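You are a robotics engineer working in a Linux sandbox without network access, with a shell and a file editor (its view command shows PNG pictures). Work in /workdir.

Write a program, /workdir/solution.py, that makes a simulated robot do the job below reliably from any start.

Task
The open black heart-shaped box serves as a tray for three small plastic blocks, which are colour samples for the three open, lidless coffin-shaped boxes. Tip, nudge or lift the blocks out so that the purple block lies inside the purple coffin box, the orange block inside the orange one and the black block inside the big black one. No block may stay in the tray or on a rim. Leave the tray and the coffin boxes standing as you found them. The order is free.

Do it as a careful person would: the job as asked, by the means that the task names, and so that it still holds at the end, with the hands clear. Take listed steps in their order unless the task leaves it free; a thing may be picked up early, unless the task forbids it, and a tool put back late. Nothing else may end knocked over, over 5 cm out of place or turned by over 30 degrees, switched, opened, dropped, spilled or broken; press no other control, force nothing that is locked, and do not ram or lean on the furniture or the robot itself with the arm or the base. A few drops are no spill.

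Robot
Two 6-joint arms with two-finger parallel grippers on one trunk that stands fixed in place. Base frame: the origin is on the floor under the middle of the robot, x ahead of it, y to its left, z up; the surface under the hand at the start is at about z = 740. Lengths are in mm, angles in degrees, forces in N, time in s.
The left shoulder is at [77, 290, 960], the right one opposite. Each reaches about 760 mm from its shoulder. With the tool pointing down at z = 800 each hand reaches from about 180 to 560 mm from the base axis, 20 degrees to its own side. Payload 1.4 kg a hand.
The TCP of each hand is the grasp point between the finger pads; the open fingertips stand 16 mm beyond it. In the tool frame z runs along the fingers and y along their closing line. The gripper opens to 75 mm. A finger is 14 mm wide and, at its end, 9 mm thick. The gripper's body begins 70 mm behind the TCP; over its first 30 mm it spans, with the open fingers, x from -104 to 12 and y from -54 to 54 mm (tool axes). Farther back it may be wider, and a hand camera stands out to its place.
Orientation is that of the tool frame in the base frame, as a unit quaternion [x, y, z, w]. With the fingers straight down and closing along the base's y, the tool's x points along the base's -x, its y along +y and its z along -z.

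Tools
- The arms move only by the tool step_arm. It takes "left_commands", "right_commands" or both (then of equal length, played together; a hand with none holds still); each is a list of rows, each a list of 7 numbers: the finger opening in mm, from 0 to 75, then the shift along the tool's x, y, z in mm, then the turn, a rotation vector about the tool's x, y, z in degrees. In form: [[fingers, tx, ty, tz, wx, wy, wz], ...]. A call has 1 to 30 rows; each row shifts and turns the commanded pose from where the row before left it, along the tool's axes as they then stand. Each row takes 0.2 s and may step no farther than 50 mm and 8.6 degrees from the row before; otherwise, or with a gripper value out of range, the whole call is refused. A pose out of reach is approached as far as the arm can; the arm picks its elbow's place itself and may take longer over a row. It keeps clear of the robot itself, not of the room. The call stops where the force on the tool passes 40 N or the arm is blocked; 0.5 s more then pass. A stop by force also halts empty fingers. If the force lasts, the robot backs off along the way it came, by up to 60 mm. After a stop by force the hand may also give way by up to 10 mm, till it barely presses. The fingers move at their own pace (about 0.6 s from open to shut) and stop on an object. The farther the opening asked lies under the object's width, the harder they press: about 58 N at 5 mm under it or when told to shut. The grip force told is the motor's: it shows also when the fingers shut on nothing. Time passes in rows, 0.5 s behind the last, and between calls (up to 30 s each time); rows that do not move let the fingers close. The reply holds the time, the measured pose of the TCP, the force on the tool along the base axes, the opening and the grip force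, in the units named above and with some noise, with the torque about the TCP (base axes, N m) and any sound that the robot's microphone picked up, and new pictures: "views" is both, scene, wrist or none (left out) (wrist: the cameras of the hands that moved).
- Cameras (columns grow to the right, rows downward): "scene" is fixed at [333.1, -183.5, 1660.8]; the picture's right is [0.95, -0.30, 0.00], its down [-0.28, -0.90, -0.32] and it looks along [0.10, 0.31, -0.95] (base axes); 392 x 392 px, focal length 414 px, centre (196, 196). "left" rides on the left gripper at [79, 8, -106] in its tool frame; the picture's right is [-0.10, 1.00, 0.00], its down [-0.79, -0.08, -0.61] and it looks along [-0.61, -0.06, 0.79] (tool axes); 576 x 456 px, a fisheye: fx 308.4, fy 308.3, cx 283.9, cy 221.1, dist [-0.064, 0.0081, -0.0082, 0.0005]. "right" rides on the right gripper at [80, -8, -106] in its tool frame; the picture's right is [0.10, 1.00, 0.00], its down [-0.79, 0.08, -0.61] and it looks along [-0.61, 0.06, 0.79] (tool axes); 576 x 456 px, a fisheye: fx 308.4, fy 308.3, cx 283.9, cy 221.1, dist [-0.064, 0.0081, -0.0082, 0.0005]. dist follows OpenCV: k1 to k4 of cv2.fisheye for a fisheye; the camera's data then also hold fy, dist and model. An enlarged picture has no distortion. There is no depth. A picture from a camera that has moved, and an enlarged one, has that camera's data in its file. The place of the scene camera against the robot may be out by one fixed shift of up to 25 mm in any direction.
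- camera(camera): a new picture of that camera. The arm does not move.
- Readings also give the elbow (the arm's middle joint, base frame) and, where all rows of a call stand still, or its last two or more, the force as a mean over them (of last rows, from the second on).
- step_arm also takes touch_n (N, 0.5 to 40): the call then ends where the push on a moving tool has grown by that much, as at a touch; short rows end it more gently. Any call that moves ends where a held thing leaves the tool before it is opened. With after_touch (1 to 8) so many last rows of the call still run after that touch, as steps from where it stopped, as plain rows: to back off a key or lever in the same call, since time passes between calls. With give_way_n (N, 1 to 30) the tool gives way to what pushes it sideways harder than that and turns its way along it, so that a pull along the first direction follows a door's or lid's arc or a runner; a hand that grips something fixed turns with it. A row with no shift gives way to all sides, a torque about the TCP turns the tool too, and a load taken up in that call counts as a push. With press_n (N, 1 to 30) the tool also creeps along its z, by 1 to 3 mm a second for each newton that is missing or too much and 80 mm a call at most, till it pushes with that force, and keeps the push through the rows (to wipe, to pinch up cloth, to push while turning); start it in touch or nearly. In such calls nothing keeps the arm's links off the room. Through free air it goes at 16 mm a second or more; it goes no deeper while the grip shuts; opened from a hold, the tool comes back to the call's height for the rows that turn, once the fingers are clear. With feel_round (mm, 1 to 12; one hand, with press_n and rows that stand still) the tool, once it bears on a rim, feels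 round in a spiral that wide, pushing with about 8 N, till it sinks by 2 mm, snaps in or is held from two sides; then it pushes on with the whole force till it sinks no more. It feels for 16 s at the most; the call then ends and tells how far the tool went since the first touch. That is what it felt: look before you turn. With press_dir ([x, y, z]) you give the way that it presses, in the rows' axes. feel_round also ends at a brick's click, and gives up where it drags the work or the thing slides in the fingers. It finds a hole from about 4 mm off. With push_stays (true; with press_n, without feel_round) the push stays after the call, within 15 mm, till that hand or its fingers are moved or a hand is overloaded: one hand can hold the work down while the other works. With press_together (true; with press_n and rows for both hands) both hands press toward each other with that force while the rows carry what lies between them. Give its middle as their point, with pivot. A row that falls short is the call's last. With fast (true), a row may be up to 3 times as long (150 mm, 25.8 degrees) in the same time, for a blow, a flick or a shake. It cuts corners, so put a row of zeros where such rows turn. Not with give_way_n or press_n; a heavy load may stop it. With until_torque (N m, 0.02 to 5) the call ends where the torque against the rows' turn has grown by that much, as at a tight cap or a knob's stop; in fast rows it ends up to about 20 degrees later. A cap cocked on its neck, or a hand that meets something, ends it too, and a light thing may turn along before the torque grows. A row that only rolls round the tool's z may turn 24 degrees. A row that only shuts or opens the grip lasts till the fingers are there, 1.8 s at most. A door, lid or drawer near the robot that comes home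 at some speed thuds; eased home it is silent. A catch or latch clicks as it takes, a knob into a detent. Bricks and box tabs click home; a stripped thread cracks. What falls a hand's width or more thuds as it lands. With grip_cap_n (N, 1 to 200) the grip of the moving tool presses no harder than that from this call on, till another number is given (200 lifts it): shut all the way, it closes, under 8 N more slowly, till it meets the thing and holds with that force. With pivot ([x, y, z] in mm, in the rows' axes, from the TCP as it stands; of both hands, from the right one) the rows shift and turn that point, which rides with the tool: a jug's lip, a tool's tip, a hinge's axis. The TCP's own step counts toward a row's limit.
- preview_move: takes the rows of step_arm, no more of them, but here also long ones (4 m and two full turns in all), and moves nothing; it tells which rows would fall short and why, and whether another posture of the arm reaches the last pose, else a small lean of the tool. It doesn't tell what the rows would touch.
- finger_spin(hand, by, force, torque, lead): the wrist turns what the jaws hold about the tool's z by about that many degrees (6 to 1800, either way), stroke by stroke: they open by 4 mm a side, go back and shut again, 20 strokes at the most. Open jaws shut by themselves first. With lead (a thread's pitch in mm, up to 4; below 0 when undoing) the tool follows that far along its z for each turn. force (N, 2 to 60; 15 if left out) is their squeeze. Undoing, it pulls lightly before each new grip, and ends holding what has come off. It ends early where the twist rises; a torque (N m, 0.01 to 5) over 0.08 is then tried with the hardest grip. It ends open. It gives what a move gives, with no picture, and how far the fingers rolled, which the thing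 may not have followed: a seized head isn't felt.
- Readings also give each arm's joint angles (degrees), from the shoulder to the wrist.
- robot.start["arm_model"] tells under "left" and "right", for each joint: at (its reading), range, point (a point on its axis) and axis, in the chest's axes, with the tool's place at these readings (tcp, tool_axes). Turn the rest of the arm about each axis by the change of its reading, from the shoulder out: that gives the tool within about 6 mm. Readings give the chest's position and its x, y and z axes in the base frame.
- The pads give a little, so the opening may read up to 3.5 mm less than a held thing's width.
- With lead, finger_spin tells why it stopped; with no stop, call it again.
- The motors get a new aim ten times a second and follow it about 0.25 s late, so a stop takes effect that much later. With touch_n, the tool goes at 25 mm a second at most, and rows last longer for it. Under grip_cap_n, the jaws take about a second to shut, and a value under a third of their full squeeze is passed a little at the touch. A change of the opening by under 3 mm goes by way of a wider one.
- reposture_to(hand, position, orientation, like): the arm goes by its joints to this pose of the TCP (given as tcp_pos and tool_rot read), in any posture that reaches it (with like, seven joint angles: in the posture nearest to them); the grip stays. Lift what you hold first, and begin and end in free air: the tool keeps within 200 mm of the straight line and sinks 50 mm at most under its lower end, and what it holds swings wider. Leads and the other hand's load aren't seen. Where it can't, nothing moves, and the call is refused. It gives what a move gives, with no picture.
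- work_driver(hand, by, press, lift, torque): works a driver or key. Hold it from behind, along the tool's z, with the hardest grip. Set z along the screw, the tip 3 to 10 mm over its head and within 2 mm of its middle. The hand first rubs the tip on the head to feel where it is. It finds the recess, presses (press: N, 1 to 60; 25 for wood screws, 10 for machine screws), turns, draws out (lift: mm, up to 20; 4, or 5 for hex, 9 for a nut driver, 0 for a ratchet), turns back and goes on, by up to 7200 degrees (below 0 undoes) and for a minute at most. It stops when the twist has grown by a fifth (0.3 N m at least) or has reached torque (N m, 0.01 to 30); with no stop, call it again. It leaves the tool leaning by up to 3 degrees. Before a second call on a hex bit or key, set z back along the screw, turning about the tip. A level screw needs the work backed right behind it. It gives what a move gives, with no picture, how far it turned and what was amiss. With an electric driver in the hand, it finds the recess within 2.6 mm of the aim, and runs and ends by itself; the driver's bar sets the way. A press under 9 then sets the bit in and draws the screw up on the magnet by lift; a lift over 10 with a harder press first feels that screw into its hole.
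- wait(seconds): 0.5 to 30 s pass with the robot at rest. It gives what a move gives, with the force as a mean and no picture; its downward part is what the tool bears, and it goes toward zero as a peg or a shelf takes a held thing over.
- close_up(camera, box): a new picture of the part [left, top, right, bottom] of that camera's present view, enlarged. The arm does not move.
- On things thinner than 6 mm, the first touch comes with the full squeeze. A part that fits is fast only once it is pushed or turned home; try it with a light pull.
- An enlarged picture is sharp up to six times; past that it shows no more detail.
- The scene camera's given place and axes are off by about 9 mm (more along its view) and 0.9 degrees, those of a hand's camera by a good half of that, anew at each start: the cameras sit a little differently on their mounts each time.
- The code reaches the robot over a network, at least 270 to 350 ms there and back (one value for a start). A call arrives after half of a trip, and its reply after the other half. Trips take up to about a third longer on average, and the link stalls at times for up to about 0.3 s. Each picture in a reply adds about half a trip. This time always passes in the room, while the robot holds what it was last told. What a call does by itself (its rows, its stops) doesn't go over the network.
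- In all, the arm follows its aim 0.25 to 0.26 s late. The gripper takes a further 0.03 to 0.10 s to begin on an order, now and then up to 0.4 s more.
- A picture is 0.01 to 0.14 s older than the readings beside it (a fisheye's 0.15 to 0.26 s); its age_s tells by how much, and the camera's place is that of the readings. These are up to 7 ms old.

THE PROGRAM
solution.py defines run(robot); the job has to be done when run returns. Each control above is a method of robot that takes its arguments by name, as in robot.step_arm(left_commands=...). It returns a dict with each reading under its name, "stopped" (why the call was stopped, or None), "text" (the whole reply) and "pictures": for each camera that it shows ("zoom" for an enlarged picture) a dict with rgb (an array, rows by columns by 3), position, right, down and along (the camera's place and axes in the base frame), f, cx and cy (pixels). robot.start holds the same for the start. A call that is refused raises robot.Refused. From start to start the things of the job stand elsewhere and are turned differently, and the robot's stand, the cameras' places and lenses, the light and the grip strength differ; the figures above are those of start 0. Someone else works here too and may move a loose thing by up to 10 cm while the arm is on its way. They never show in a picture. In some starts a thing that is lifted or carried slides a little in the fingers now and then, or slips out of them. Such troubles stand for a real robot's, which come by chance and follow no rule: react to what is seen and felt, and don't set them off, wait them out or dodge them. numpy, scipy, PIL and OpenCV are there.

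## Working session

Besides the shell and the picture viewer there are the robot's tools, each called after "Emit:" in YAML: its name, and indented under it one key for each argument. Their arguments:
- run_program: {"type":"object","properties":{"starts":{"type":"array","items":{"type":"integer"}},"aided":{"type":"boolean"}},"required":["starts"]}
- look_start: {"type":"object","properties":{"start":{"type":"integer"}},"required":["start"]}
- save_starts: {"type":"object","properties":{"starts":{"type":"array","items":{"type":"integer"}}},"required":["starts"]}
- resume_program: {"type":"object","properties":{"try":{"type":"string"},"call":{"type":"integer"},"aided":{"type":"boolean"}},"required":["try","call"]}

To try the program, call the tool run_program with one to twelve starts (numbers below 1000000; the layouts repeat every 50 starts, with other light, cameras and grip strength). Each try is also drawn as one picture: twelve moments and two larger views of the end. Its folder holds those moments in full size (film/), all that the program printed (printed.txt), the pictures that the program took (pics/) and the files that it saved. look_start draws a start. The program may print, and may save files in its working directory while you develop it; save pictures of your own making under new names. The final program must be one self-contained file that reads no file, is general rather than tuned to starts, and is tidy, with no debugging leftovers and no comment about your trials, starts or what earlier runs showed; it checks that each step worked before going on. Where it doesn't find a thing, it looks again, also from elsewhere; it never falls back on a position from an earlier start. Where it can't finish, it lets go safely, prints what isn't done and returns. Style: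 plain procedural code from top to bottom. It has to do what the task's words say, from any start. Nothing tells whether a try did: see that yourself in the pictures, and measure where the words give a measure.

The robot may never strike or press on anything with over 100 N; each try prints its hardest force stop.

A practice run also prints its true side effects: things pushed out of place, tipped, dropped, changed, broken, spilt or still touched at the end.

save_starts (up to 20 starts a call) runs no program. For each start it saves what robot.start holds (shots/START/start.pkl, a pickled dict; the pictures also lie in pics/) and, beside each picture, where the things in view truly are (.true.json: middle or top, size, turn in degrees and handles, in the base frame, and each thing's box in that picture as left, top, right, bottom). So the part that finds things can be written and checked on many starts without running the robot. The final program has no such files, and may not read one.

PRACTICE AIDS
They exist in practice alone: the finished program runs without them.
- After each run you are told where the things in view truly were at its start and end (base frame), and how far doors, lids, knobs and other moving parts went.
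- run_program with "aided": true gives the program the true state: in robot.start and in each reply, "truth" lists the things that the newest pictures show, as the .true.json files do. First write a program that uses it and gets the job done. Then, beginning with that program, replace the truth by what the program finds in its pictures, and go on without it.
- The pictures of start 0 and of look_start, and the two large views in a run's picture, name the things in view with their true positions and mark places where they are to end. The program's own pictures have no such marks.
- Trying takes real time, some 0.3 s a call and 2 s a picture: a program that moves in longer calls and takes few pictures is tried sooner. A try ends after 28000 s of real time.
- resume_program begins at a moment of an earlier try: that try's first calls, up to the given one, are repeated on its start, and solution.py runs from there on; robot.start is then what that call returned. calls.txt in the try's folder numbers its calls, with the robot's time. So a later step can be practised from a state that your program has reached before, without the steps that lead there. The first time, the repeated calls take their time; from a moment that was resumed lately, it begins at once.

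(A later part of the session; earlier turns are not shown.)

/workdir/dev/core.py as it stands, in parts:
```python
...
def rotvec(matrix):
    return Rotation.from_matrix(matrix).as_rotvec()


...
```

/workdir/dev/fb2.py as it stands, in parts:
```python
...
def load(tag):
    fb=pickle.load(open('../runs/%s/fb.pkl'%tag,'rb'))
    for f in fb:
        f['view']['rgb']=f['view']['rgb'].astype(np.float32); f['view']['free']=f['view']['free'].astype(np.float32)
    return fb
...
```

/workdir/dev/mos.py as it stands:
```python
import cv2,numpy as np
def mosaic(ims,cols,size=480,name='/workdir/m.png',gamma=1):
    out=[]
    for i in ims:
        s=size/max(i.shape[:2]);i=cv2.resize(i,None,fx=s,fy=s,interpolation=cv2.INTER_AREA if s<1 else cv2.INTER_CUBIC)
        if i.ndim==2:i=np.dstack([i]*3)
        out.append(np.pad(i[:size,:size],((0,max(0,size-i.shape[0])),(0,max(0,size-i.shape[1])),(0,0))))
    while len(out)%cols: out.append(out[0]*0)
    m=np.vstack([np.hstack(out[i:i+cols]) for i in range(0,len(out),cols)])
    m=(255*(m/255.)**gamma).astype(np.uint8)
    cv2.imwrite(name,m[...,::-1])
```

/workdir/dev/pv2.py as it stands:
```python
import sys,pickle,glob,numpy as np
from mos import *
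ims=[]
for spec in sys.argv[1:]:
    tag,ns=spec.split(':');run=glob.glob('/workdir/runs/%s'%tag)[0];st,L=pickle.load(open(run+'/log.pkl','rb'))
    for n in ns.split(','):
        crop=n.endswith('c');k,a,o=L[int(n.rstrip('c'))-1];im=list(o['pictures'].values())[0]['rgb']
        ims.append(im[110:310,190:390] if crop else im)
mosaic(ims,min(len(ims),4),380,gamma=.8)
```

Emit:
run_program:
  starts: [101,102,103,104,106,107]

```text
start 101: the program ran to its end; ended at 611 s after 180 calls; force stops 0; side effects: none; picture: runs/016_start101/film.png
truly, at the start (base frame, mm): broken-off print support middle [453.0, 14.0, 748.0], turned -45.0 degrees; coffin box middle [554.0, -89.0, 759.0], turned -45.0 degrees; broken-off print support middle [488.0, 7.0, 748.0], turned -45.0 degrees; small coffin box middle [553.0, 88.0, 755.0], turned -135.0 degrees; broken-off print support middle [460.0, -21.0, 748.0], turned -45.0 degrees; small coffin box middle [329.0, -82.0, 755.0], turned 113.0 degrees; heart box middle [461.0, 8.0, 761.0], turned -135.0 degrees; tuck of the large white mailer box middle [515.0, -232.0, 806.0], turned to 86.0 degrees (shut 0.0, open 90.0); lid of the large white mailer box middle [518.0, -291.0, 817.0], turned to 192.4 degrees (shut 0.0, open 205.0); right dust flap of the large white mailer box middle [432.0, -399.0, 844.0], turned to 125.0 degrees (shut 0.0, open 200.0); steel rod middle [528.0, -178.0, 744.0], turned -135.0 degrees
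truly, at the end (base frame, mm): broken-off print support middle [573.0, -75.0, 748.0], turned -64.0 degrees; coffin box middle [554.0, -89.0, 759.0], turned -45.0 degrees; small coffin box middle [624.0, 53.0, 755.0], turned -134.0 degrees; broken-off print support middle [314.0, -88.0, 748.0], turned 28.0 degrees; small coffin box middle [328.0, -85.0, 755.0], turned 110.0 degrees; right dust flap of the large white mailer box middle [432.0, -399.0, 844.0], turned to 125.0 degrees (shut 0.0, open 200.0); lid of the large white mailer box middle [518.0, -291.0, 817.0], turned to 192.4 degrees (shut 0.0, open 205.0); tuck of the large white mailer box middle [515.0, -232.0, 806.0], turned to 86.0 degrees (shut 0.0, open 90.0); large white mailer box middle [523.0, -397.0, 794.0], turned -177.0 degrees; tuck of the brown mailer box middle [468.0, -586.0, 884.0], turned to 78.0 degrees (shut 0.0, open 90.0); right dust flap of the brown mailer box middle [376.0, -583.0, 810.0], turned to 96.0 degrees (shut 0.0, open 200.0); gridded measuring board middle [516.0, -352.0, 752.0], turned -130.0 degrees; left dust flap of the large white mailer box middle [605.0, -391.0, 848.0], turned to 96.0 degrees (shut 0.0, open 200.0); lid of the brown mailer box middle [461.0, -593.0, 834.0], turned to 104.0 degrees (shut 0.0, open 205.0); power key of the postal scale middle [226.0, -572.0, 759.0], slid to -0.0 (shut 0.0, open 2.0); small coffin box lid middle [93.0, -442.0, 745.0], turned -135.0 degrees
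truly, parts that move: tuck of the large white mailer box turns from 0 (shut) to 90 (open) degrees: 86 at the start, 86 to 86 on the way, 86 at the end; lid of the large white mailer box turns from 0 (shut) to 205 (open) degrees: 192.4 at the start, 192.4 to 192.4 on the way, 192.4 at the end; right dust flap of the large white mailer box turns from 0 (shut) to 200 (open) degrees: 125 at the start, 125 to 125 on the way, 125 at the end; tuck of the brown mailer box turns from 0 (shut) to 90 (open) degrees: 78 at the start, 78 to 78 on the way, 78 at the end; right dust flap of the brown mailer box turns from 0 (shut) to 200 (open) degrees: 96 at the start, 96 to 96 on the way, 96 at the end; left dust flap of the large white mailer box turns from 0 (shut) to 200 (open) degrees: 96 at the start, 96 to 96 on the way, 96 at the end; lid of the brown mailer box turns from 0 (shut) to 205 (open) degrees: 104 at the start, 104 to 104 on the way, 104 at the end; power key of the postal scale slides from 0 (shut) to 2 (open) mm: -0 at the start, -0 to -0 on the way, -0 at the end
The purple block was let go inside its coffin box and is seen nowhere else.
The orange block is seen in its coffin box.
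The black block is seen in its coffin box.
fails: ["put FAILED ['purple'] 10.1s", "transfer FAILED ['purple'] 32.", "put FAILED ['orange'] 2.8s", "transfer FAILED ['orange'] 23."]

start 102: the program ran to its end; ended at 1280 s after 342 calls; force stops 0; side effects: none; picture: runs/016_start102/film.png
truly, at the start (base frame, mm): broken-off print support middle [453.0, 14.0, 748.0], turned -45.0 degrees; coffin box middle [554.0, -89.0, 759.0], turned -45.0 degrees; broken-off print support middle [488.0, 7.0, 748.0], turned -45.0 degrees; small coffin box middle [563.0, 69.0, 755.0], turned 41.0 degrees; broken-off print support middle [460.0, -21.0, 748.0], turned -45.0 degrees; small coffin box middle [348.0, -79.0, 755.0], turned 51.0 degrees; tuck of the large white mailer box middle [515.0, -232.0, 806.0], turned to 86.0 degrees (shut 0.0, open 90.0); lid of the large white mailer box middle [518.0, -291.0, 817.0], turned to 192.4 degrees (shut 0.0, open 205.0); right dust flap of the large white mailer box middle [432.0, -399.0, 844.0], turned to 125.0 degrees (shut 0.0, open 200.0); heart box middle [461.0, 8.0, 761.0], turned -135.0 degrees; steel rod middle [528.0, -178.0, 744.0], turned -135.0 degrees; gridded measuring board middle [516.0, -352.0, 752.0], turned -130.0 degrees; large white mailer box middle [523.0, -397.0, 794.0], turned -177.0 degrees; left dust flap of the large white mailer box middle [605.0, -391.0, 848.0], turned to 96.0 degrees (shut 0.0, open 200.0); sticky note pack middle [641.0, 132.0, 744.0], turned -135.0 degrees; ghost earrings on card middle [657.0, 182.0, 747.0], turned -135.0 degrees
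truly, at the end (base frame, mm): broken-off print support middle [579.0, -75.0, 748.0], turned -80.0 degrees; coffin box middle [554.0, -89.0, 759.0], turned -45.0 degrees; broken-off print support middle [504.0, 21.0, 748.0], turned -37.0 degrees; small coffin box middle [563.0, 69.0, 755.0], turned 41.0 degrees; broken-off print support middle [334.0, -72.0, 748.0], turned 107.0 degrees; small coffin box middle [348.0, -79.0, 755.0], turned 51.0 degrees; right dust flap of the large white mailer box middle [432.0, -399.0, 844.0], turned to 125.0 degrees (shut 0.0, open 200.0); lid of the large white mailer box middle [518.0, -291.0, 817.0], turned to 192.4 degrees (shut 0.0, open 205.0); tuck of the large white mailer box middle [515.0, -232.0, 806.0], turned to 86.0 degrees (shut 0.0, open 90.0); large white mailer box middle [523.0, -397.0, 794.0], turned -177.0 degrees; tuck of the brown mailer box middle [468.0, -586.0, 884.0], turned to 78.0 degrees (shut 0.0, open 90.0); right dust flap of the brown mailer box middle [376.0, -583.0, 810.0], turned to 96.0 degrees (shut 0.0, open 200.0); gridded measuring board middle [516.0, -352.0, 752.0], turned -130.0 degrees; left dust flap of the large white mailer box middle [605.0, -391.0, 848.0], turned to 96.0 degrees (shut 0.0, open 200.0); lid of the brown mailer box middle [461.0, -593.0, 834.0], turned to 104.0 degrees (shut 0.0, open 205.0); power key of the postal scale middle [226.0, -572.0, 759.0], slid to -0.0 (shut 0.0, open 2.0)
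truly, parts that move: tuck of the large white mailer box turns from 0 (shut) to 90 (open) degrees: 86 at the start, 86 to 86 on the way, 86 at the end; lid of the large white mailer box turns from 0 (shut) to 205 (open) degrees: 192.4 at the start, 192.4 to 192.4 on the way, 192.4 at the end; right dust flap of the large white mailer box turns from 0 (shut) to 200 (open) degrees: 125 at the start, 125 to 125 on the way, 125 at the end; left dust flap of the large white mailer box turns from 0 (shut) to 200 (open) degrees: 96 at the start, 96 to 96 on the way, 96 at the end; pill case lid turns from 0 (shut) to 115 (open) degrees: -0 at the start, -0 to -0 on the way, -0 at the end; tuck of the brown mailer box turns from 0 (shut) to 90 (open) degrees: 78 at the start, 78 to 78 on the way, 78 at the end; right dust flap of the brown mailer box turns from 0 (shut) to 200 (open) degrees: 96 at the start, 96 to 96 on the way, 96 at the end; lid of the brown mailer box turns from 0 (shut) to 205 (open) degrees: 104 at the start, 104 to 104 on the way, 104 at the end
Not done: the purple block is not in its coffin box.
The orange block is seen in its coffin box.
The black block is seen in its coffin box.
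fails: ["put FAILED ['purple'] 3.1s", "transfer FAILED ['purple'] 24.", "put FAILED ['orange'] 2.6s", "transfer FAILED ['orange'] 23.", "lower FAILED ['tray'] 4.3s", 'pick FAILED purple 87.5s', "transfer FAILED ['purple'] 100", 'pick FAILED orange 45.4s']

start 103: the program ran to its end; ended at 757 s after 230 calls; force stops 0; side effects: none; picture: runs/016_start103/film.png
truly, at the start (base frame, mm): broken-off print support middle [488.0, 50.0, 748.0], turned -45.0 degrees; coffin box middle [589.0, -53.0, 759.0], turned -45.0 degrees; broken-off print support middle [523.0, 43.0, 748.0], turned -45.0 degrees; small coffin box middle [613.0, 109.0, 755.0], turned 42.0 degrees; broken-off print support middle [495.0, 14.0, 748.0], turned -45.0 degrees; small coffin box middle [396.0, -68.0, 755.0], turned 138.0 degrees; tuck of the large white mailer box middle [551.0, -196.0, 806.0], turned to 86.0 degrees (shut 0.0, open 90.0); heart box middle [496.0, 43.0, 761.0], turned -135.0 degrees; right dust flap of the large white mailer box middle [467.0, -363.0, 844.0], turned to 125.0 degrees (shut 0.0, open 200.0); lid of the large white mailer box middle [554.0, -256.0, 817.0], turned to 192.4 degrees (shut 0.0, open 205.0); steel rod middle [563.0, -142.0, 744.0], turned -135.0 degrees; gridded measuring board middle [551.0, -317.0, 752.0], turned -130.0 degrees; large white mailer box middle [559.0, -361.0, 794.0], turned -177.0 degrees; small coffin box lid middle [128.0, -407.0, 745.0], turned -135.0 degrees; left dust flap of the large white mailer box middle [640.0, -355.0, 848.0], turned to 96.0 degrees (shut 0.0, open 200.0); sticky note pack middle [676.0, 167.0, 744.0], turned -135.0 degrees
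truly, at the end (base frame, mm): broken-off print support middle [591.0, -57.0, 748.0], turned -118.0 degrees; coffin box middle [590.0, -54.0, 759.0], turned -45.0 degrees; broken-off print support middle [604.0, 120.0, 748.0], turned -41.0 degrees; small coffin box middle [612.0, 109.0, 755.0], turned 42.0 degrees; broken-off print support middle [384.0, -87.0, 749.0], turned 48.0 degrees; small coffin box middle [395.0, -67.0, 755.0], turned 139.0 degrees; right dust flap of the large white mailer box middle [467.0, -363.0, 844.0], turned to 125.0 degrees (shut 0.0, open 200.0); right dust flap of the brown mailer box middle [412.0, -547.0, 810.0], turned to 96.0 degrees (shut 0.0, open 200.0); lid of the large white mailer box middle [554.0, -256.0, 817.0], turned to 192.4 degrees (shut 0.0, open 205.0); tuck of the brown mailer box middle [503.0, -551.0, 884.0], turned to 78.0 degrees (shut 0.0, open 90.0); power key of the postal scale middle [261.0, -537.0, 759.0], slid to -0.0 (shut 0.0, open 2.0); large white mailer box middle [559.0, -361.0, 794.0], turned -177.0 degrees; tuck of the large white mailer box middle [551.0, -196.0, 806.0], turned to 86.0 degrees (shut 0.0, open 90.0); small coffin box lid middle [128.0, -407.0, 745.0], turned -135.0 degrees; lid of the brown mailer box middle [496.0, -558.0, 834.0], turned to 104.0 degrees (shut 0.0, open 205.0); gridded measuring board middle [551.0, -317.0, 752.0], turned -130.0 degrees
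truly, parts that move: tuck of the large white mailer box turns from 0 (shut) to 90 (open) degrees: 86 at the start, 86 to 86 on the way, 86 at the end; right dust flap of the large white mailer box turns from 0 (shut) to 200 (open) degrees: 125 at the start, 125 to 125 on the way, 125 at the end; lid of the large white mailer box turns from 0 (shut) to 205 (open) degrees: 192.4 at the start, 192.4 to 192.4 on the way, 192.4 at the end; left dust flap of the large white mailer box turns from 0 (shut) to 200 (open) degrees: 96 at the start, 96 to 96 on the way, 96 at the end; right dust flap of the brown mailer box turns from 0 (shut) to 200 (open) degrees: 96 at the start, 96 to 96 on the way, 96 at the end; tuck of the brown mailer box turns from 0 (shut) to 90 (open) degrees: 78 at the start, 78 to 78 on the way, 78 at the end; power key of the postal scale slides from 0 (shut) to 2 (open) mm: -0 at the start, -0 to -0 on the way, -0 at the end; lid of the brown mailer box turns from 0 (shut) to 205 (open) degrees: 104 at the start, 104 to 104 on the way, 104 at the end
The purple block is seen in its coffin box.
The orange block is seen in its coffin box.
The black block is seen in its coffin box.
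fails: ["put FAILED ['purple'] 3.3s", "transfer FAILED ['purple'] 25.", "put FAILED ['orange'] 3.2s", "transfer FAILED ['orange'] 24.", 'pick FAILED black 11.1s', "transfer FAILED ['black'] 22.3"]

start 104: the program ran to its end; ended at 346 s after 108 calls; force stops 0; side effects: none; picture: runs/016_start104/film.png
truly, at the start (base frame, mm): broken-off print support middle [488.0, 50.0, 748.0], turned -45.0 degrees; coffin box middle [589.0, -53.0, 759.0], turned -45.0 degrees; broken-off print support middle [523.0, 43.0, 748.0], turned -45.0 degrees; small coffin box middle [632.0, 59.0, 755.0], turned -129.0 degrees; broken-off print support middle [495.0, 14.0, 748.0], turned -45.0 degrees; small coffin box middle [367.0, -56.0, 755.0], turned 100.0 degrees; tuck of the large white mailer box middle [551.0, -196.0, 806.0], turned to 86.0 degrees (shut 0.0, open 90.0); heart box middle [496.0, 43.0, 761.0], turned -135.0 degrees; lid of the large white mailer box middle [554.0, -256.0, 817.0], turned to 192.4 degrees (shut 0.0, open 205.0); right dust flap of the large white mailer box middle [467.0, -363.0, 844.0], turned to 125.0 degrees (shut 0.0, open 200.0); steel rod middle [563.0, -142.0, 744.0], turned -135.0 degrees; gridded measuring board middle [551.0, -317.0, 752.0], turned -130.0 degrees; large white mailer box middle [559.0, -361.0, 794.0], turned -177.0 degrees; small coffin box lid middle [128.0, -407.0, 745.0], turned -135.0 degrees; left dust flap of the large white mailer box middle [640.0, -355.0, 848.0], turned to 96.0 degrees (shut 0.0, open 200.0); sticky note pack middle [676.0, 167.0, 744.0], turned -135.0 degrees
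truly, at the end (base frame, mm): broken-off print support middle [615.0, -31.0, 749.0], turned -10.0 degrees; coffin box middle [589.0, -53.0, 759.0], turned -45.0 degrees; broken-off print support middle [645.0, 49.0, 748.0], turned -39.0 degrees; small coffin box middle [632.0, 59.0, 755.0], turned -129.0 degrees; broken-off print support middle [348.0, -64.0, 748.0], turned 74.0 degrees; small coffin box middle [366.0, -56.0, 755.0], turned 99.0 degrees; right dust flap of the large white mailer box middle [467.0, -363.0, 844.0], turned to 125.0 degrees (shut 0.0, open 200.0); right dust flap of the brown mailer box middle [412.0, -547.0, 810.0], turned to 96.0 degrees (shut 0.0, open 200.0); tuck of the brown mailer box middle [503.0, -551.0, 884.0], turned to 78.0 degrees (shut 0.0, open 90.0); lid of the large white mailer box middle [554.0, -256.0, 817.0], turned to 192.4 degrees (shut 0.0, open 205.0); power key of the postal scale middle [261.0, -537.0, 759.0], slid to -0.0 (shut 0.0, open 2.0); large white mailer box middle [559.0, -361.0, 794.0], turned -177.0 degrees; small coffin box lid middle [128.0, -407.0, 745.0], turned -135.0 degrees; lid of the brown mailer box middle [496.0, -558.0, 834.0], turned to 104.0 degrees (shut 0.0, open 205.0); tuck of the large white mailer box middle [551.0, -196.0, 806.0], turned to 86.0 degrees (shut 0.0, open 90.0); gridded measuring board middle [551.0, -317.0, 752.0], turned -130.0 degrees
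truly, parts that move: tuck of the large white mailer box turns from 0 (shut) to 90 (open) degrees: 86 at the start, 86 to 86 on the way, 86 at the end; lid of the large white mailer box turns from 0 (shut) to 205 (open) degrees: 192.4 at the start, 192.4 to 192.4 on the way, 192.4 at the end; right dust flap of the large white mailer box turns from 0 (shut) to 200 (open) degrees: 125 at the start, 125 to 125 on the way, 125 at the end; left dust flap of the large white mailer box turns from 0 (shut) to 200 (open) degrees: 96 at the start, 96 to 96 on the way, 96 at the end; right dust flap of the brown mailer box turns from 0 (shut) to 200 (open) degrees: 96 at the start, 96 to 96 on the way, 96 at the end; tuck of the brown mailer box turns from 0 (shut) to 90 (open) degrees: 78 at the start, 78 to 78 on the way, 78 at the end; power key of the postal scale slides from 0 (shut) to 2 (open) mm: -0 at the start, -0 to -0 on the way, -0 at the end; lid of the brown mailer box turns from 0 (shut) to 205 (open) degrees: 104 at the start, 104 to 104 on the way, 104 at the end
The purple block is seen in its coffin box.
The orange block is seen in its coffin box.
The black block is seen in its coffin box.
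fails: []

start 106: the program ran to its end; ended at 1173 s after 324 calls; force stops 0; side effects: none; picture: runs/016_start106/film.png
truly, at the start (base frame, mm): broken-off print support middle [523.0, 85.0, 748.0], turned -45.0 degrees; coffin box middle [625.0, -18.0, 759.0], turned -45.0 degrees; broken-off print support middle [559.0, 78.0, 748.0], turned -45.0 degrees; small coffin box middle [635.0, 165.0, 755.0], turned -131.0 degrees; broken-off print support middle [530.0, 49.0, 748.0], turned -45.0 degrees; small coffin box middle [371.0, -71.0, 755.0], turned 171.0 degrees; heart box middle [531.0, 78.0, 761.0], turned -135.0 degrees; right dust flap of the large white mailer box middle [502.0, -328.0, 844.0], turned to 125.0 degrees (shut 0.0, open 200.0); tuck of the large white mailer box middle [586.0, -161.0, 806.0], turned to 86.0 degrees (shut 0.0, open 90.0); lid of the large white mailer box middle [589.0, -221.0, 817.0], turned to 192.4 degrees (shut 0.0, open 205.0); small coffin box lid middle [164.0, -372.0, 745.0], turned -135.0 degrees; steel rod middle [599.0, -107.0, 744.0], turned -135.0 degrees; sticky note pack middle [711.0, 202.0, 744.0], turned -135.0 degrees; gridded measuring board middle [587.0, -282.0, 752.0], turned -130.0 degrees
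truly, at the end (base frame, mm): broken-off print support middle [650.0, -11.0, 748.0], turned -26.0 degrees; coffin box middle [625.0, -18.0, 759.0], turned -45.0 degrees; broken-off print support middle [582.0, 86.0, 748.0], turned -45.0 degrees; small coffin box middle [672.0, 125.0, 755.0], turned -131.0 degrees; broken-off print support middle [368.0, -85.0, 756.0], turned 147.0 degrees; small coffin box middle [369.0, -71.0, 755.0], turned 171.0 degrees; right dust flap of the large white mailer box middle [502.0, -328.0, 844.0], turned to 125.0 degrees (shut 0.0, open 200.0); right dust flap of the brown mailer box middle [447.0, -512.0, 810.0], turned to 96.0 degrees (shut 0.0, open 200.0); power key of the postal scale middle [296.0, -501.0, 759.0], slid to -0.0 (shut 0.0, open 2.0); small coffin box lid middle [164.0, -372.0, 745.0], turned -135.0 degrees; tuck of the brown mailer box middle [538.0, -516.0, 884.0], turned to 78.0 degrees (shut 0.0, open 90.0); lid of the brown mailer box middle [532.0, -522.0, 834.0], turned to 104.0 degrees (shut 0.0, open 205.0); lid of the large white mailer box middle [589.0, -221.0, 817.0], turned to 192.4 degrees (shut 0.0, open 205.0); large white mailer box middle [594.0, -326.0, 794.0], turned -177.0 degrees; small coffin box lid middle [90.0, -445.0, 745.0], turned -135.0 degrees; postal scale tare button middle [218.0, -579.0, 759.0], slid to -0.0 (shut 0.0, open 2.0)
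truly, parts that move: right dust flap of the large white mailer box turns from 0 (shut) to 200 (open) degrees: 125 at the start, 125 to 125 on the way, 125 at the end; tuck of the large white mailer box turns from 0 (shut) to 90 (open) degrees: 86 at the start, 86 to 86 on the way, 86 at the end; lid of the large white mailer box turns from 0 (shut) to 205 (open) degrees: 192.4 at the start, 192.4 to 192.4 on the way, 192.4 at the end; right dust flap of the brown mailer box turns from 0 (shut) to 200 (open) degrees: 96 at the start, 96 to 96 on the way, 96 at the end; power key of the postal scale slides from 0 (shut) to 2 (open) mm: -0 at the start, -0 to -0 on the way, -0 at the end; tuck of the brown mailer box turns from 0 (shut) to 90 (open) degrees: 78 at the start, 78 to 78 on the way, 78 at the end; lid of the brown mailer box turns from 0 (shut) to 205 (open) degrees: 104 at the start, 104 to 104 on the way, 104 at the end; postal scale tare button slides from 0 (shut) to 2 (open) mm: -0 at the start, -0 to -0 on the way, -0 at the end
Not done: the purple block is not in its coffin box.
The orange block is seen in its coffin box.
The black block is seen in its coffin box.
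fails: ["put FAILED ['purple'] 10.4s", "transfer FAILED ['purple'] 33.", "put FAILED ['orange'] 3.0s", "transfer FAILED ['orange'] 25.", "lower FAILED ['tray'] 1.1s", 'pick FAILED purple 74.2s', "transfer FAILED ['purple'] 87.", 'pick FAILED purple 45.1s']

start 107: the program ran to its end; ended at 983 s after 296 calls; force stops 0; side effects: none; picture: runs/016_start107/film.png
truly, at the start (base frame, mm): broken-off print support middle [488.0, -21.0, 748.0], turned -45.0 degrees; coffin box middle [589.0, -124.0, 759.0], turned -45.0 degrees; broken-off print support middle [523.0, -28.0, 748.0], turned -45.0 degrees; small coffin box middle [614.0, 34.0, 755.0], turned 56.0 degrees; broken-off print support middle [495.0, -57.0, 748.0], turned -45.0 degrees; small coffin box middle [367.0, -131.0, 755.0], turned 16.0 degrees; tuck of the large white mailer box middle [551.0, -267.0, 806.0], turned to 86.0 degrees (shut 0.0, open 90.0); heart box middle [496.0, -28.0, 761.0], turned -135.0 degrees; right dust flap of the large white mailer box middle [467.0, -434.0, 844.0], turned to 125.0 degrees (shut 0.0, open 200.0); lid of the large white mailer box middle [554.0, -327.0, 817.0], turned to 192.4 degrees (shut 0.0, open 205.0); steel rod middle [563.0, -213.0, 744.0], turned -135.0 degrees; gridded measuring board middle [551.0, -388.0, 752.0], turned -130.0 degrees; large white mailer box middle [559.0, -432.0, 794.0], turned -177.0 degrees; small coffin box lid middle [128.0, -478.0, 745.0], turned -135.0 degrees
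truly, at the end (base frame, mm): broken-off print support middle [602.0, -118.0, 748.0], turned -13.0 degrees; coffin box middle [589.0, -124.0, 759.0], turned -45.0 degrees; broken-off print support middle [619.0, 37.0, 749.0], turned -26.0 degrees; small coffin box middle [614.0, 34.0, 755.0], turned 56.0 degrees; broken-off print support middle [361.0, -121.0, 748.0], turned -77.0 degrees; small coffin box middle [367.0, -131.0, 755.0], turned 16.0 degrees; right dust flap of the large white mailer box middle [467.0, -434.0, 844.0], turned to 125.0 degrees (shut 0.0, open 200.0); lid of the large white mailer box middle [554.0, -327.0, 817.0], turned to 192.4 degrees (shut 0.0, open 205.0); tuck of the large white mailer box middle [551.0, -267.0, 806.0], turned to 86.0 degrees (shut 0.0, open 90.0); large white mailer box middle [559.0, -432.0, 794.0], turned -177.0 degrees; gridded measuring board middle [551.0, -388.0, 752.0], turned -130.0 degrees; small coffin box lid middle [128.0, -478.0, 745.0], turned -135.0 degrees; right dust flap of the brown mailer box middle [412.0, -618.0, 810.0], turned to 96.0 degrees (shut 0.0, open 200.0); tuck of the brown mailer box middle [503.0, -622.0, 884.0], turned to 78.0 degrees (shut 0.0, open 90.0); left dust flap of the large white mailer box middle [640.0, -426.0, 848.0], turned to 96.0 degrees (shut 0.0, open 200.0); steel rod middle [563.0, -213.0, 744.0], turned -135.0 degrees
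truly, parts that move: tuck of the large white mailer box turns from 0 (shut) to 90 (open) degrees: 86 at the start, 86 to 86 on the way, 86 at the end; right dust flap of the large white mailer box turns from 0 (shut) to 200 (open) degrees: 125 at the start, 125 to 125 on the way, 125 at the end; lid of the large white mailer box turns from 0 (shut) to 205 (open) degrees: 192.4 at the start, 192.4 to 192.4 on the way, 192.4 at the end; right dust flap of the brown mailer box turns from 0 (shut) to 200 (open) degrees: 96 at the start, 96 to 96 on the way, 96 at the end; tuck of the brown mailer box turns from 0 (shut) to 90 (open) degrees: 78 at the start, 78 to 78 on the way, 78 at the end; left dust flap of the large white mailer box turns from 0 (shut) to 200 (open) degrees: 96 at the start, 96 to 96 on the way, 96 at the end; pill case lid turns from 0 (shut) to 115 (open) degrees: -0 at the start, -0 to -0 on the way, -0 at the end; power key of the postal scale slides from 0 (shut) to 2 (open) mm: -0 at the start, -0 to -0 on the way, -0 at the end
The purple block is seen in its coffin box.
The orange block is seen in its coffin box.
The black block is seen in its coffin box.
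fails: ["put FAILED ['purple'] 3.3s", "transfer FAILED ['purple'] 28.", "put FAILED ['orange'] 3.1s", "transfer FAILED ['orange'] 26.", "lower FAILED ['purple'] 0.6s", 'pick FAILED orange 27.9s', "transfer FAILED ['orange'] 41."]
```

```bash
cd /workdir/dev; cat > tr2.sh <<'E'
#!/bin/sh
# very brief trace: run, first call, last call
awk -F'|' -v a=${2:-0} -v b=${3:-9999} '$1>=a && $1<=b' $(ls -d /workdir/runs/$1)/trace.txt | grep -v -e ' move  ' -e 'seek_box scene [a-z]* (' -e 'lower OK' -e 'transfer' -e ' align ' -e 'calibrate' -e 'set_fingers [1-9]' | awk '/find_block/{ if ($0 ~ / 0\.[0-4][0-9] /) next } {print}' | sed -e 's/ [0-9.]*s$//' -e 's/  */ /g' -e 's/near \[[^]]*\] //' -e 's/^\([0-9]*\)|[0-9]*/\1/' -e 's/find_block/fb/' -e 's/plan_//' -e 's/\.[0-9]\([] ]\)/\1/g' | cut -c1-110
E
chmod +x tr2.sh; ./tr2.sh 016_start102 25 230 | grep -v -e 'fb black 0.9' | head -75
```

```text
26 set_fingers 0 -> 0.0
26 DROP 0.11 [469 5 818]
28 put FAILED ['purple']
35 fb purple 0.97 tray h13 z743 (492 16 138)
35 fb orange 0.99 tray h10 z743 (454 -39 138)
35 survey []
35 grasp [448 -31. 763. ] [-47 28 -4] w20 room 2 2 tip 1 held [-1 17] cost 1.7
35 release [327 -85 786] [-41 14 0] cost -4 fall 19
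38 fb orange 0.98 tray h10 z743 (454 -39 138)
38 grasp [448 -31 762] [-43 28 -3] w20 room 3 2 tip 1 held [-1 17] cost 1.2
47 set_fingers 0 -> 12.0
48 pick OK orange
48 release [327 -87. 786] [-39 17 -1] cost -4 fall 20
51 set_fingers 0 -> 0.0
51 DROP 0.23 [413 -34 819]
53 put FAILED ['orange']
60 fb purple 0.97 tray h13 z743 (492 16 138)
60 fb orange 0.98 tray h10 z743 (446 -57 144)
60 survey []
60 grasp [449 -6 762] [-36 12 2] w29 room 7 6 tip 1 held [ 6 13] cost -3.6
60 release [561 -90 773] [-46 36 2] cost -5 fall 6
63 grasp [448 -5 763] [-42 14 2] w27 room 6 6 tip 2 held [ 6 14] cost -3.4
71 set_fingers 0 -> 12.0
73 pick OK black
73 release [560 -90 773] [-49 36 2] cost -5 fall 5
75 release [563 -90 773] [-53 37 5] cost -5 fall 5
83 put OK ['black']
90 fb purple 0.97 tray h13 z743 (493 17 138)
90 fb orange 0.98 tray h10 z743 (447 -56 144)
90 survey ['black']
90 grasp NONE
90 nudge [490 13 774. ] [-103 7 22] cost -2 draw [-19 -11. 0. ]
90 release [543 67 786] [-46 25 5] cost -3 fall 19
93 grasp NONE
93 nudge [489 13 774. ] [-103 7 21] cost -3 draw [-19 -11. 0. ]
94 set_fingers 0 -> 0.0
100 nudge purple to (474 8 138)
103 grasp [473 2 766] [-48 12 14] w27 room 6 5 tip 1 held [ 7 16] cost -0.1
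106 fb purple 0.86 tray h13 z743 (496 17 144)
106 grasp NONE
106 nudge [492 13 773] [-103 7 26] cost -1 draw [-19 -11. 0. ]
110 grasp NONE
110 nudge [493. 13 774. ] [-103 7 26] cost -2 draw [-19 -11. 0. ]
111 set_fingers 0 -> 0.0
117 nudge purple to (476 8 144)
120 grasp [473 4 765] [-46 12 14] w27 room 4 4 tip 1 held [ 4 16] cost 0.8
123 fb purple 0.97 tray h10 z743 (493 14 138)
123 grasp [487 12 760] [-125 -2 1] w33 room -0 -1 tip 1 held [ 4. 12] cost 8.7
126 fb purple 0.71 tray h13 z743 (495 14 150)
126 grasp [485 9 761] [-135 -9 -3] w33 room 0 -1 tip 1 held [ 7. 15.] cost 8.4
133 move FAIL [485. 9 761] n2 err[ 3 -2 8] 1.2deg F[-4. 2. 8.]
134 lower FAILED ['tray']
134 pick FAILED purple
143 fb purple 0.97 tray h10 z743 (496 13 144)
143 fb orange 0.98 tray h10 z743 (452 -56 144)
143 survey ['black']
143 grasp [451 -49 761] [70 -11 1] w33 room -0 -0 tip 1 held [ 3 14] cost 7.8
143 nudge [451 -51 770] [27 6 -19] cost -3 draw [-5 21 0. ]
143 release [329. -86 786] [-38 21 -3] cost -2 fall 20
146 fb orange 0.50 tray h26 z743 (436 -51 108)
146 grasp [450 -48 762] [68 -10 -1] w33 room -0 -0 tip 1 held [ 4. 15] cost 7.7
146 nudge [450 -51 770] [28 6 -20] cost -3 draw [-5 21 0. ]
147 set_fingers 0 -> 0.2
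154 nudge orange to (449 -42 144)
157 fb orange 0.77 tray h13 z743 (442 -41 132)
157 grasp [449 -39 761] [62 -4 2] w33 room 1 1 tip 1 held [ 1 14. ] cost 2.5
160 fb orange 0.73 tray h13 z743 (444 -42 132)
160 grasp [444 -37 765] [34 6 -8] w35 room 2 3 tip 2 held [ 4 16] cost 2.7
163 grasp [444 -38 765] [35 6 -8] w33 room 2 2 tip 2 held [ 4 15] cost 2.5
170 set_fingers 0 -> 0.3
171 pick FAILED orange
179 fb purple 0.98 tray h10 z743 (496 12 144)
179 fb orange 0.98 tray h10 z743 (432 -46 114)
179 survey ['black']
179 grasp [489 9 763] [-123 -9 3] w33 room -0 -1 tip 2 held [ 3. 16] cost 8.6
```

```bash
cd /workdir/dev; cat > j5.py <<'E'
import sys,pickle,numpy as np
from core import *
np.set_printoptions(precision=1,suppress=True,linewidth=200)
run='/workdir/runs/'+sys.argv[1];st,L=pickle.load(open(run+'/log.pkl','rb'));S=pickle.load(open(run+'/snap.pkl','rb'))
h=None
for n in range(1,int(sys.argv[3])+1):
    if n in S: h=S[n]['hand']
    k,a,o=L[n-1]
    if n>=int(sys.argv[2]):
        if 'left_tcp_pos' in o: print(n,k,len(a.get('left_commands',[])),np.array(o['left_tcp_pos'])+h['shift'],'F',np.array(o['left_force']),'w',o['left_gripper_width'],o['stopped'] or '')
        else: print(n,k,h['shift'],np.degrees(rotvec(h['turn'])),S[n]['seen'] if n in S else '')
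E
python j5.py 016_start102 92 103; python j5.py 016_start102 113 118;  python pv2.py 016_start102:93,98,106,115,146,152,157,163
```

```text
92 camera [ -7.1 -11.   -1.3] [-0.1  1.4  0.4] ['tray', 'purple', 'black']
93 close_up [ -7.1 -11.   -1.3] [-0.1  1.4  0.4] 
94 step_arm 6 [485.7  16.3 827.8] F [-2.8  2.   1.4] w 0.0 
95 step_arm 6 [481.4  19.6 822.9] F [ 0.3 -0.2  2.1] w 0.0 
96 step_arm 13 [489.1  13.8 778. ] F [-3.3  2.   1.5] w 0.0 
97 camera [ -7.9 -13.   -1.8] [-0.3  1.5  0.2] ['tray', 'purple', 'black']
98 step_arm 7 [491.4  12.2 775.7] F [-1.4  0.7  2.9] w 0.0 
99 step_arm 11 [470.8   4.7 767.1] F [ 3.6 -2.1 -2. ] w 0.0 
100 step_arm 10 [463.    9.1 824.6] F [ 2.6 -0.6 -2. ] w 0.0 
101 step_arm 7 [481.4  18.3 823.3] F [-4.8  2.8  0.5] w 25.0 
102 camera [ -7.7 -13.4  -1. ] [-0.2  1.4  0.2] ['tray', 'purple', 'black']
103 close_up [ -7.7 -13.4  -1. ] [-0.2  1.4  0.2] 
113 step_arm 13 [492.2  13.3 778.4] F [-3.   2.2  1.1] w 0.0 
114 camera [ -7.  -13.2  -2.2] [-0.3  1.6  0. ] ['tray', 'purple', 'black']
115 step_arm 8 [496.9   9.4 776.2] F [-0.2 -0.2  2.2] w 0.0 
116 step_arm 12 [473.4   3.8 767.1] F [ 3.7 -2.  -2. ] w 0.0 
117 step_arm 10 [461.9  10.5 822.3] F [ 1.8 -1.  -2.1] w 0.0 
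118 step_arm 7 [481.9  17.5 823.1] F [-4.3  1.9  0.4] w 25.0 Traceback (most recent call last):
  File "/workdir/dev/pv2.py", line 7, in <module>
    crop=n.endswith('c');k,a,o=L[int(n.rstrip('c'))-1];im=list(o['pictures'].values())[0]['rgb']
                                                          ~~~~~~~~~~~~~~~~~~~~~~~~~~~~^^^
IndexError: list index out of range
```

View /workdir/m.png

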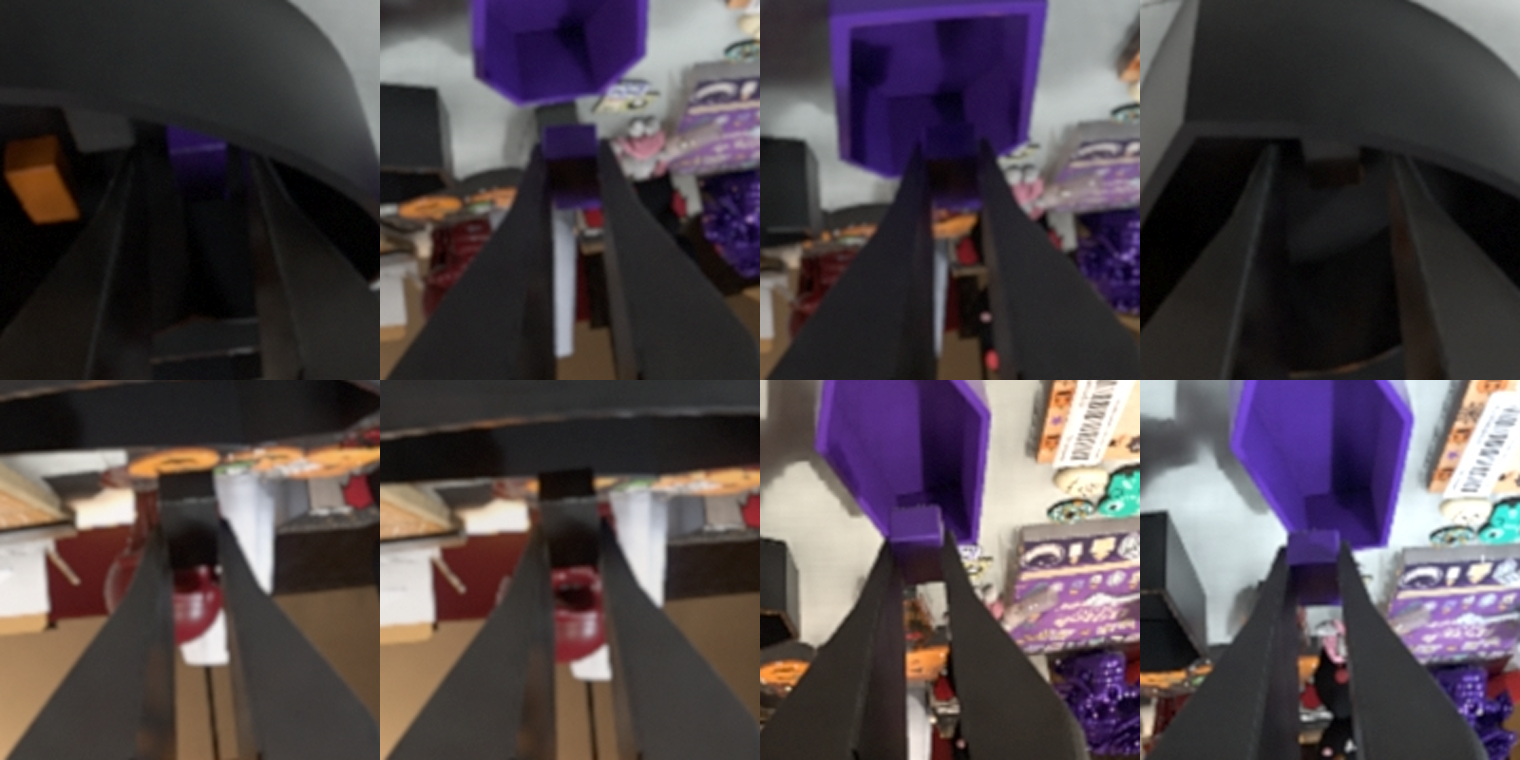

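```bash
cd /workdir/dev; python pv2.py 016_start102:93,97c,103,106,114c,146,157,163
```

```text
(no output)
```

View /workdir/m.png

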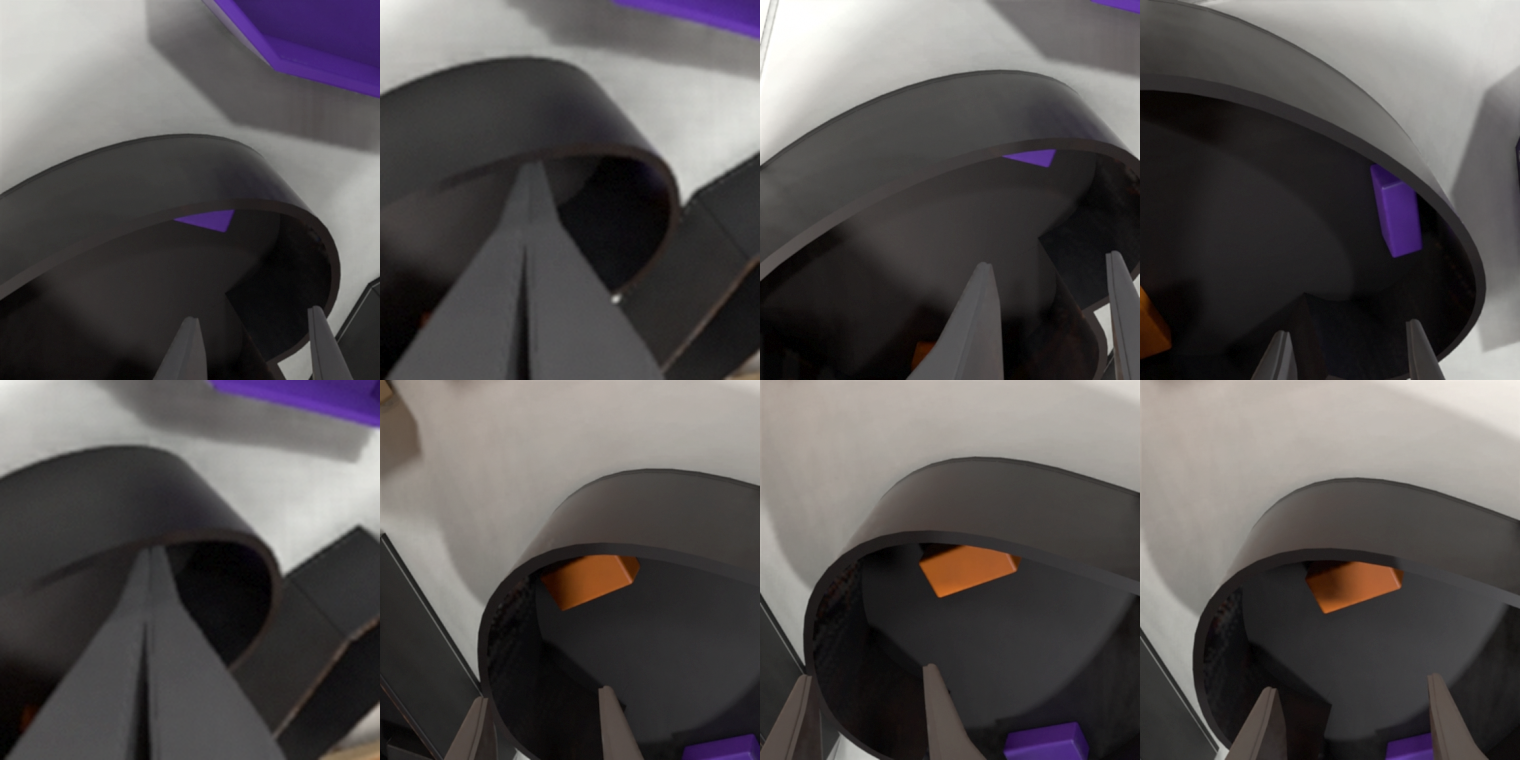

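```bash
cd /workdir/dev; ./tr2.sh 016_start106 20 330 | grep -v -e 'fb black 0.9' -e ' release ' -e ' grasp ' -e 'survey' -e 'set_fingers' -e 'fb orange 0.9' | head -42; echo; ./tr2.sh 016_start107 20 330 | grep -v -e 'fb black 0.9' -e ' release ' -e 'survey' -e 'set_fingers' -e 'fb purple 0.9' | sed -n '5,45p'
```

```text
26 pick OK purple
29 DROP 0.31 [566 121 820]
32 seek_box left purple (665 141 229) lift -22 | p0.96 p0.40 p0.15 p0.17 p0.22 p0.21
33 put FAILED ['purple']
40 fb purple 0.97 tray h10 z743 (577 106 132)
56 pick OK orange
59 DROP 0.43 [455 17 821]
61 put FAILED ['orange']
68 fb purple 0.97 tray h10 z743 (577 106 132)
86 pick OK black
96 put OK ['black']
103 fb purple 0.97 tray h10 z743 (577 107 132)
107 nudge [570 106 771] [-87 23 30] cost 0 draw [-22. 0. 0.]
110 nudge [572 106 771] [-84 24 30] cost -0 draw [-22. 0. 0.]
124 nudge purple to (559 105 131)
130 fb purple 0.89 tray h10 z743 (577 106 138)
130 nudge [570 105 771] [-76 22 28] cost -2 draw [-21 -5 0. ]
134 fb purple 0.61 tray h13 z743 (575 107 144)
134 nudge [571 104 772. ] [-77 25 27] cost -2 draw [-21 -5 0. ]
141 nudge purple to (553 101 138)
144 fb purple 0.62 tray h13 z743 (576 105 150)
147 fb purple 0.87 tray h13 z743 (575 106 144)
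157 move FAIL [570 102 766] n2 err[ 9 -4 12] 2.8deg F[-5. 2. 6.]
158 lower FAILED ['tray']
158 pick FAILED purple
167 fb purple 0.85 tray h10 z743 (585 101 144)
185 pick OK orange
192 put OK ['orange']
199 fb purple 0.85 tray h10 z743 (585 101 144)
199 fb orange 0.73 orange h26 z743 (365 -69 162)
202 nudge [580 100 771] [-29 33 14] cost -2 draw [-21 -5 0. ]
205 fb purple 0.79 tray h13 z743 (581 102 144)
205 nudge [578 102 774] [-28 32 14] cost -5 draw [-21 -5 0. ]
216 nudge purple to (563 95 144)
222 fb purple 0.67 tray h26 z743 (566 102 0)
225 fb purple 0.60 tray h26 z743 (578 107 0)
238 pick FAILED purple
246 fb purple 0.63 tray h26 z743 (581 95 0)
249 fb orange 0.73 orange h26 z743 (365 -69 162)
262 pick FAILED purple
271 fb purple 0.63 tray h26 z743 (582 94 6)
274 fb orange 0.73 orange h26 z743 (365 -69 162)

39 fb orange 0.98 tray h10 z743 (469 -83 138)
39 grasp [463 -75 762] [-41 27 -3] w20 room 2 2 tip 1 held [-0 17] cost 1.6
42 fb orange 0.99 tray h10 z743 (470 -83 138)
42 grasp [464 -75 762] [-46 27 -2] w21 room 2 2 tip 1 held [-1 17] cost 1.3
52 pick OK orange
55 DROP 0.19 [436 -78 821]
57 put FAILED ['orange']
64 fb purple 0.84 tray h13 z743 (504 -24 162)
64 fb orange 0.98 tray h10 z743 (440 -84 126)
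64 grasp [464. -49 763] [-42 14 2] w29 room 7 6 tip 2 held [ 6 14] cost -3.1
67 grasp [464 -50 762] [-41 15 1] w27 room 6 6 tip 1 held [ 7 13] cost -3.6
82 pick OK black
94 put OK ['black']
101 fb purple 0.87 tray h13 z743 (504 -24 162)
101 fb orange 0.98 tray h10 z743 (440 -84 126)
101 grasp NONE
101 nudge [500 -27 774. ] [-103 9 11] cost -1 draw [-15 -15 0. ]
104 grasp [498 -26. 765] [-102 4 11] w33 room 0 -1 tip 1 held [ 4 16] cost 9.8
104 nudge [501 -27 773] [-104 7 10] cost -2 draw [-15 -15 0. ]
113 nudge purple to (489 -39 163)
116 grasp [482 -40. 764] [-24 18 10] w20 room 3 3 tip 1 held [-0 16] cost 1.0
120 fb purple 0.87 tray h13 z743 (506 -23 156)
120 grasp NONE
120 nudge [503 -27 773] [-106 8 10] cost -0 draw [-15 -15 0. ]
124 grasp NONE
124 nudge [503 -26 773] [-106 7 10] cost -1 draw [-15 -15 0. ]
134 nudge purple to (495 -37 157)
137 grasp [486 -39 764] [-23 21 10] w21 room 2 2 tip 1 held [-2 17] cost 2.0
141 grasp [488 -39 764] [-26 20 8] w21 room 1 1 tip 1 held [-0 16] cost 1.5
158 pick OK purple
166 move FAIL [573. 20 781] n5 err[ 3 -1 7] 0.5deg F[-2. 1. -1.]
167 lower FAILED ['purple']
178 move FAIL [573 20 781] n5 err[-2 1 -5] 0.4deg F[ 7. -3. 0.]
184 put OK ['purple']
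191 fb orange 0.98 tray h10 z743 (441 -84 126)
191 grasp [443 -78 763] [21 1 -9] w37 room 3 1 tip 1 held [ 4 16] cost 6.4
191 nudge [445 -83 770] [22 8 -8] cost -4 draw [ 5 21 0. ]
194 grasp [443 -78 763] [22 0 -10] w33 room 1 1 tip 1 held [ 4 16] cost 5.4
194 nudge [446 -83 770] [22 8 -7] cost -4 draw [ 5 21 0. ]
211 nudge orange to (448 -71 126)
214 fb orange 0.68 tray h13 z743 (446 -73 120)
```

```bash
cd /workdir/dev; ./tr2.sh 016_start101 20 180 | grep -v -e 'fb black 0.9' -e 'survey' -e 'set_fingers' -e 'fb orange 0.9' | grep -e purple -e DROP -e seek; grep 'find_block purple' ../runs/016_start101/trace.txt | tail -8 | cut -c1-100; ./tr2.sh 016_start103 20 330 | grep -e black -e DROP | head -20; python - <<'E'
import pickle
from mos import *
st,L=pickle.load(open('/workdir/runs/016_start101/log.pkl','rb'))
ims=[list(o['pictures'].values())[0]['rgb'] for k,a,o in L[-8:] if k=='close_up']
mosaic(ims[:4],4,380,gamma=.7)
E
```

```text
25 pick OK purple
28 DROP 0.42 [517 52 820]
31 seek_box left purple (637 64 226) lift 14 | p0.91 p0.45 p0.25 p0.19 p0.31 p0.21
32 put FAILED ['purple']
39 fb purple 0.96 None h10 z782 (520 52 138)
54 DROP 0.41 [404 -29 818]
63 fb purple 0.95 None h10 z782 (520 52 138)
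104 fb purple 0.96 None h10 z782 (520 52 138)
111 fb purple 0.59 None h26 z782 (516 59 156)
126 pick OK purple
135 put OK ['purple']
174|590 find_block purple near [342.8 -73.1] 0.00  0.6s
174|590 find_block purple near [565.1 -77.6] 0.00  0.6s
180|590 find_block purple near [171.6   9.8] 0.00  0.1s
180|590 find_block purple near [346.5 -48.8] 0.00  0.3s
180|590 find_block purple near [147.3 257.7] 0.00  0.1s
180|590 find_block purple near [163.   53.6] 0.00  0.1s
180|590 find_block purple near [ 374.9 -102.8] 0.00  0.4s
180|590 find_block purple near [285.  -93.2] 0.00  0.3s
34 DROP 0.08 [503 62 822. ]
43 fb black 0.98 tray h10 z743 (480 54 138)
59 DROP 0.49 [425 -16 820]
71 fb black 0.98 tray h10 z743 (480 54 138)
74 fb black 0.94 tray h10 z743 (481 55 132)
85 pick FAILED black
99 fb black 0.82 tray h10 z743 (465 21 132)
146 fb black 0.88 tray h10 z743 (468 22 132)
182 fb black 0.90 tray h10 z743 (467 25 132)
185 fb black 0.68 tray h13 z743 (467 28 132)
201 pick OK black
223 put OK ['black']
230 fb black 0.93 black h10 z743 (582 -52 60)
230 survey ['black', 'orange', 'purple']
```

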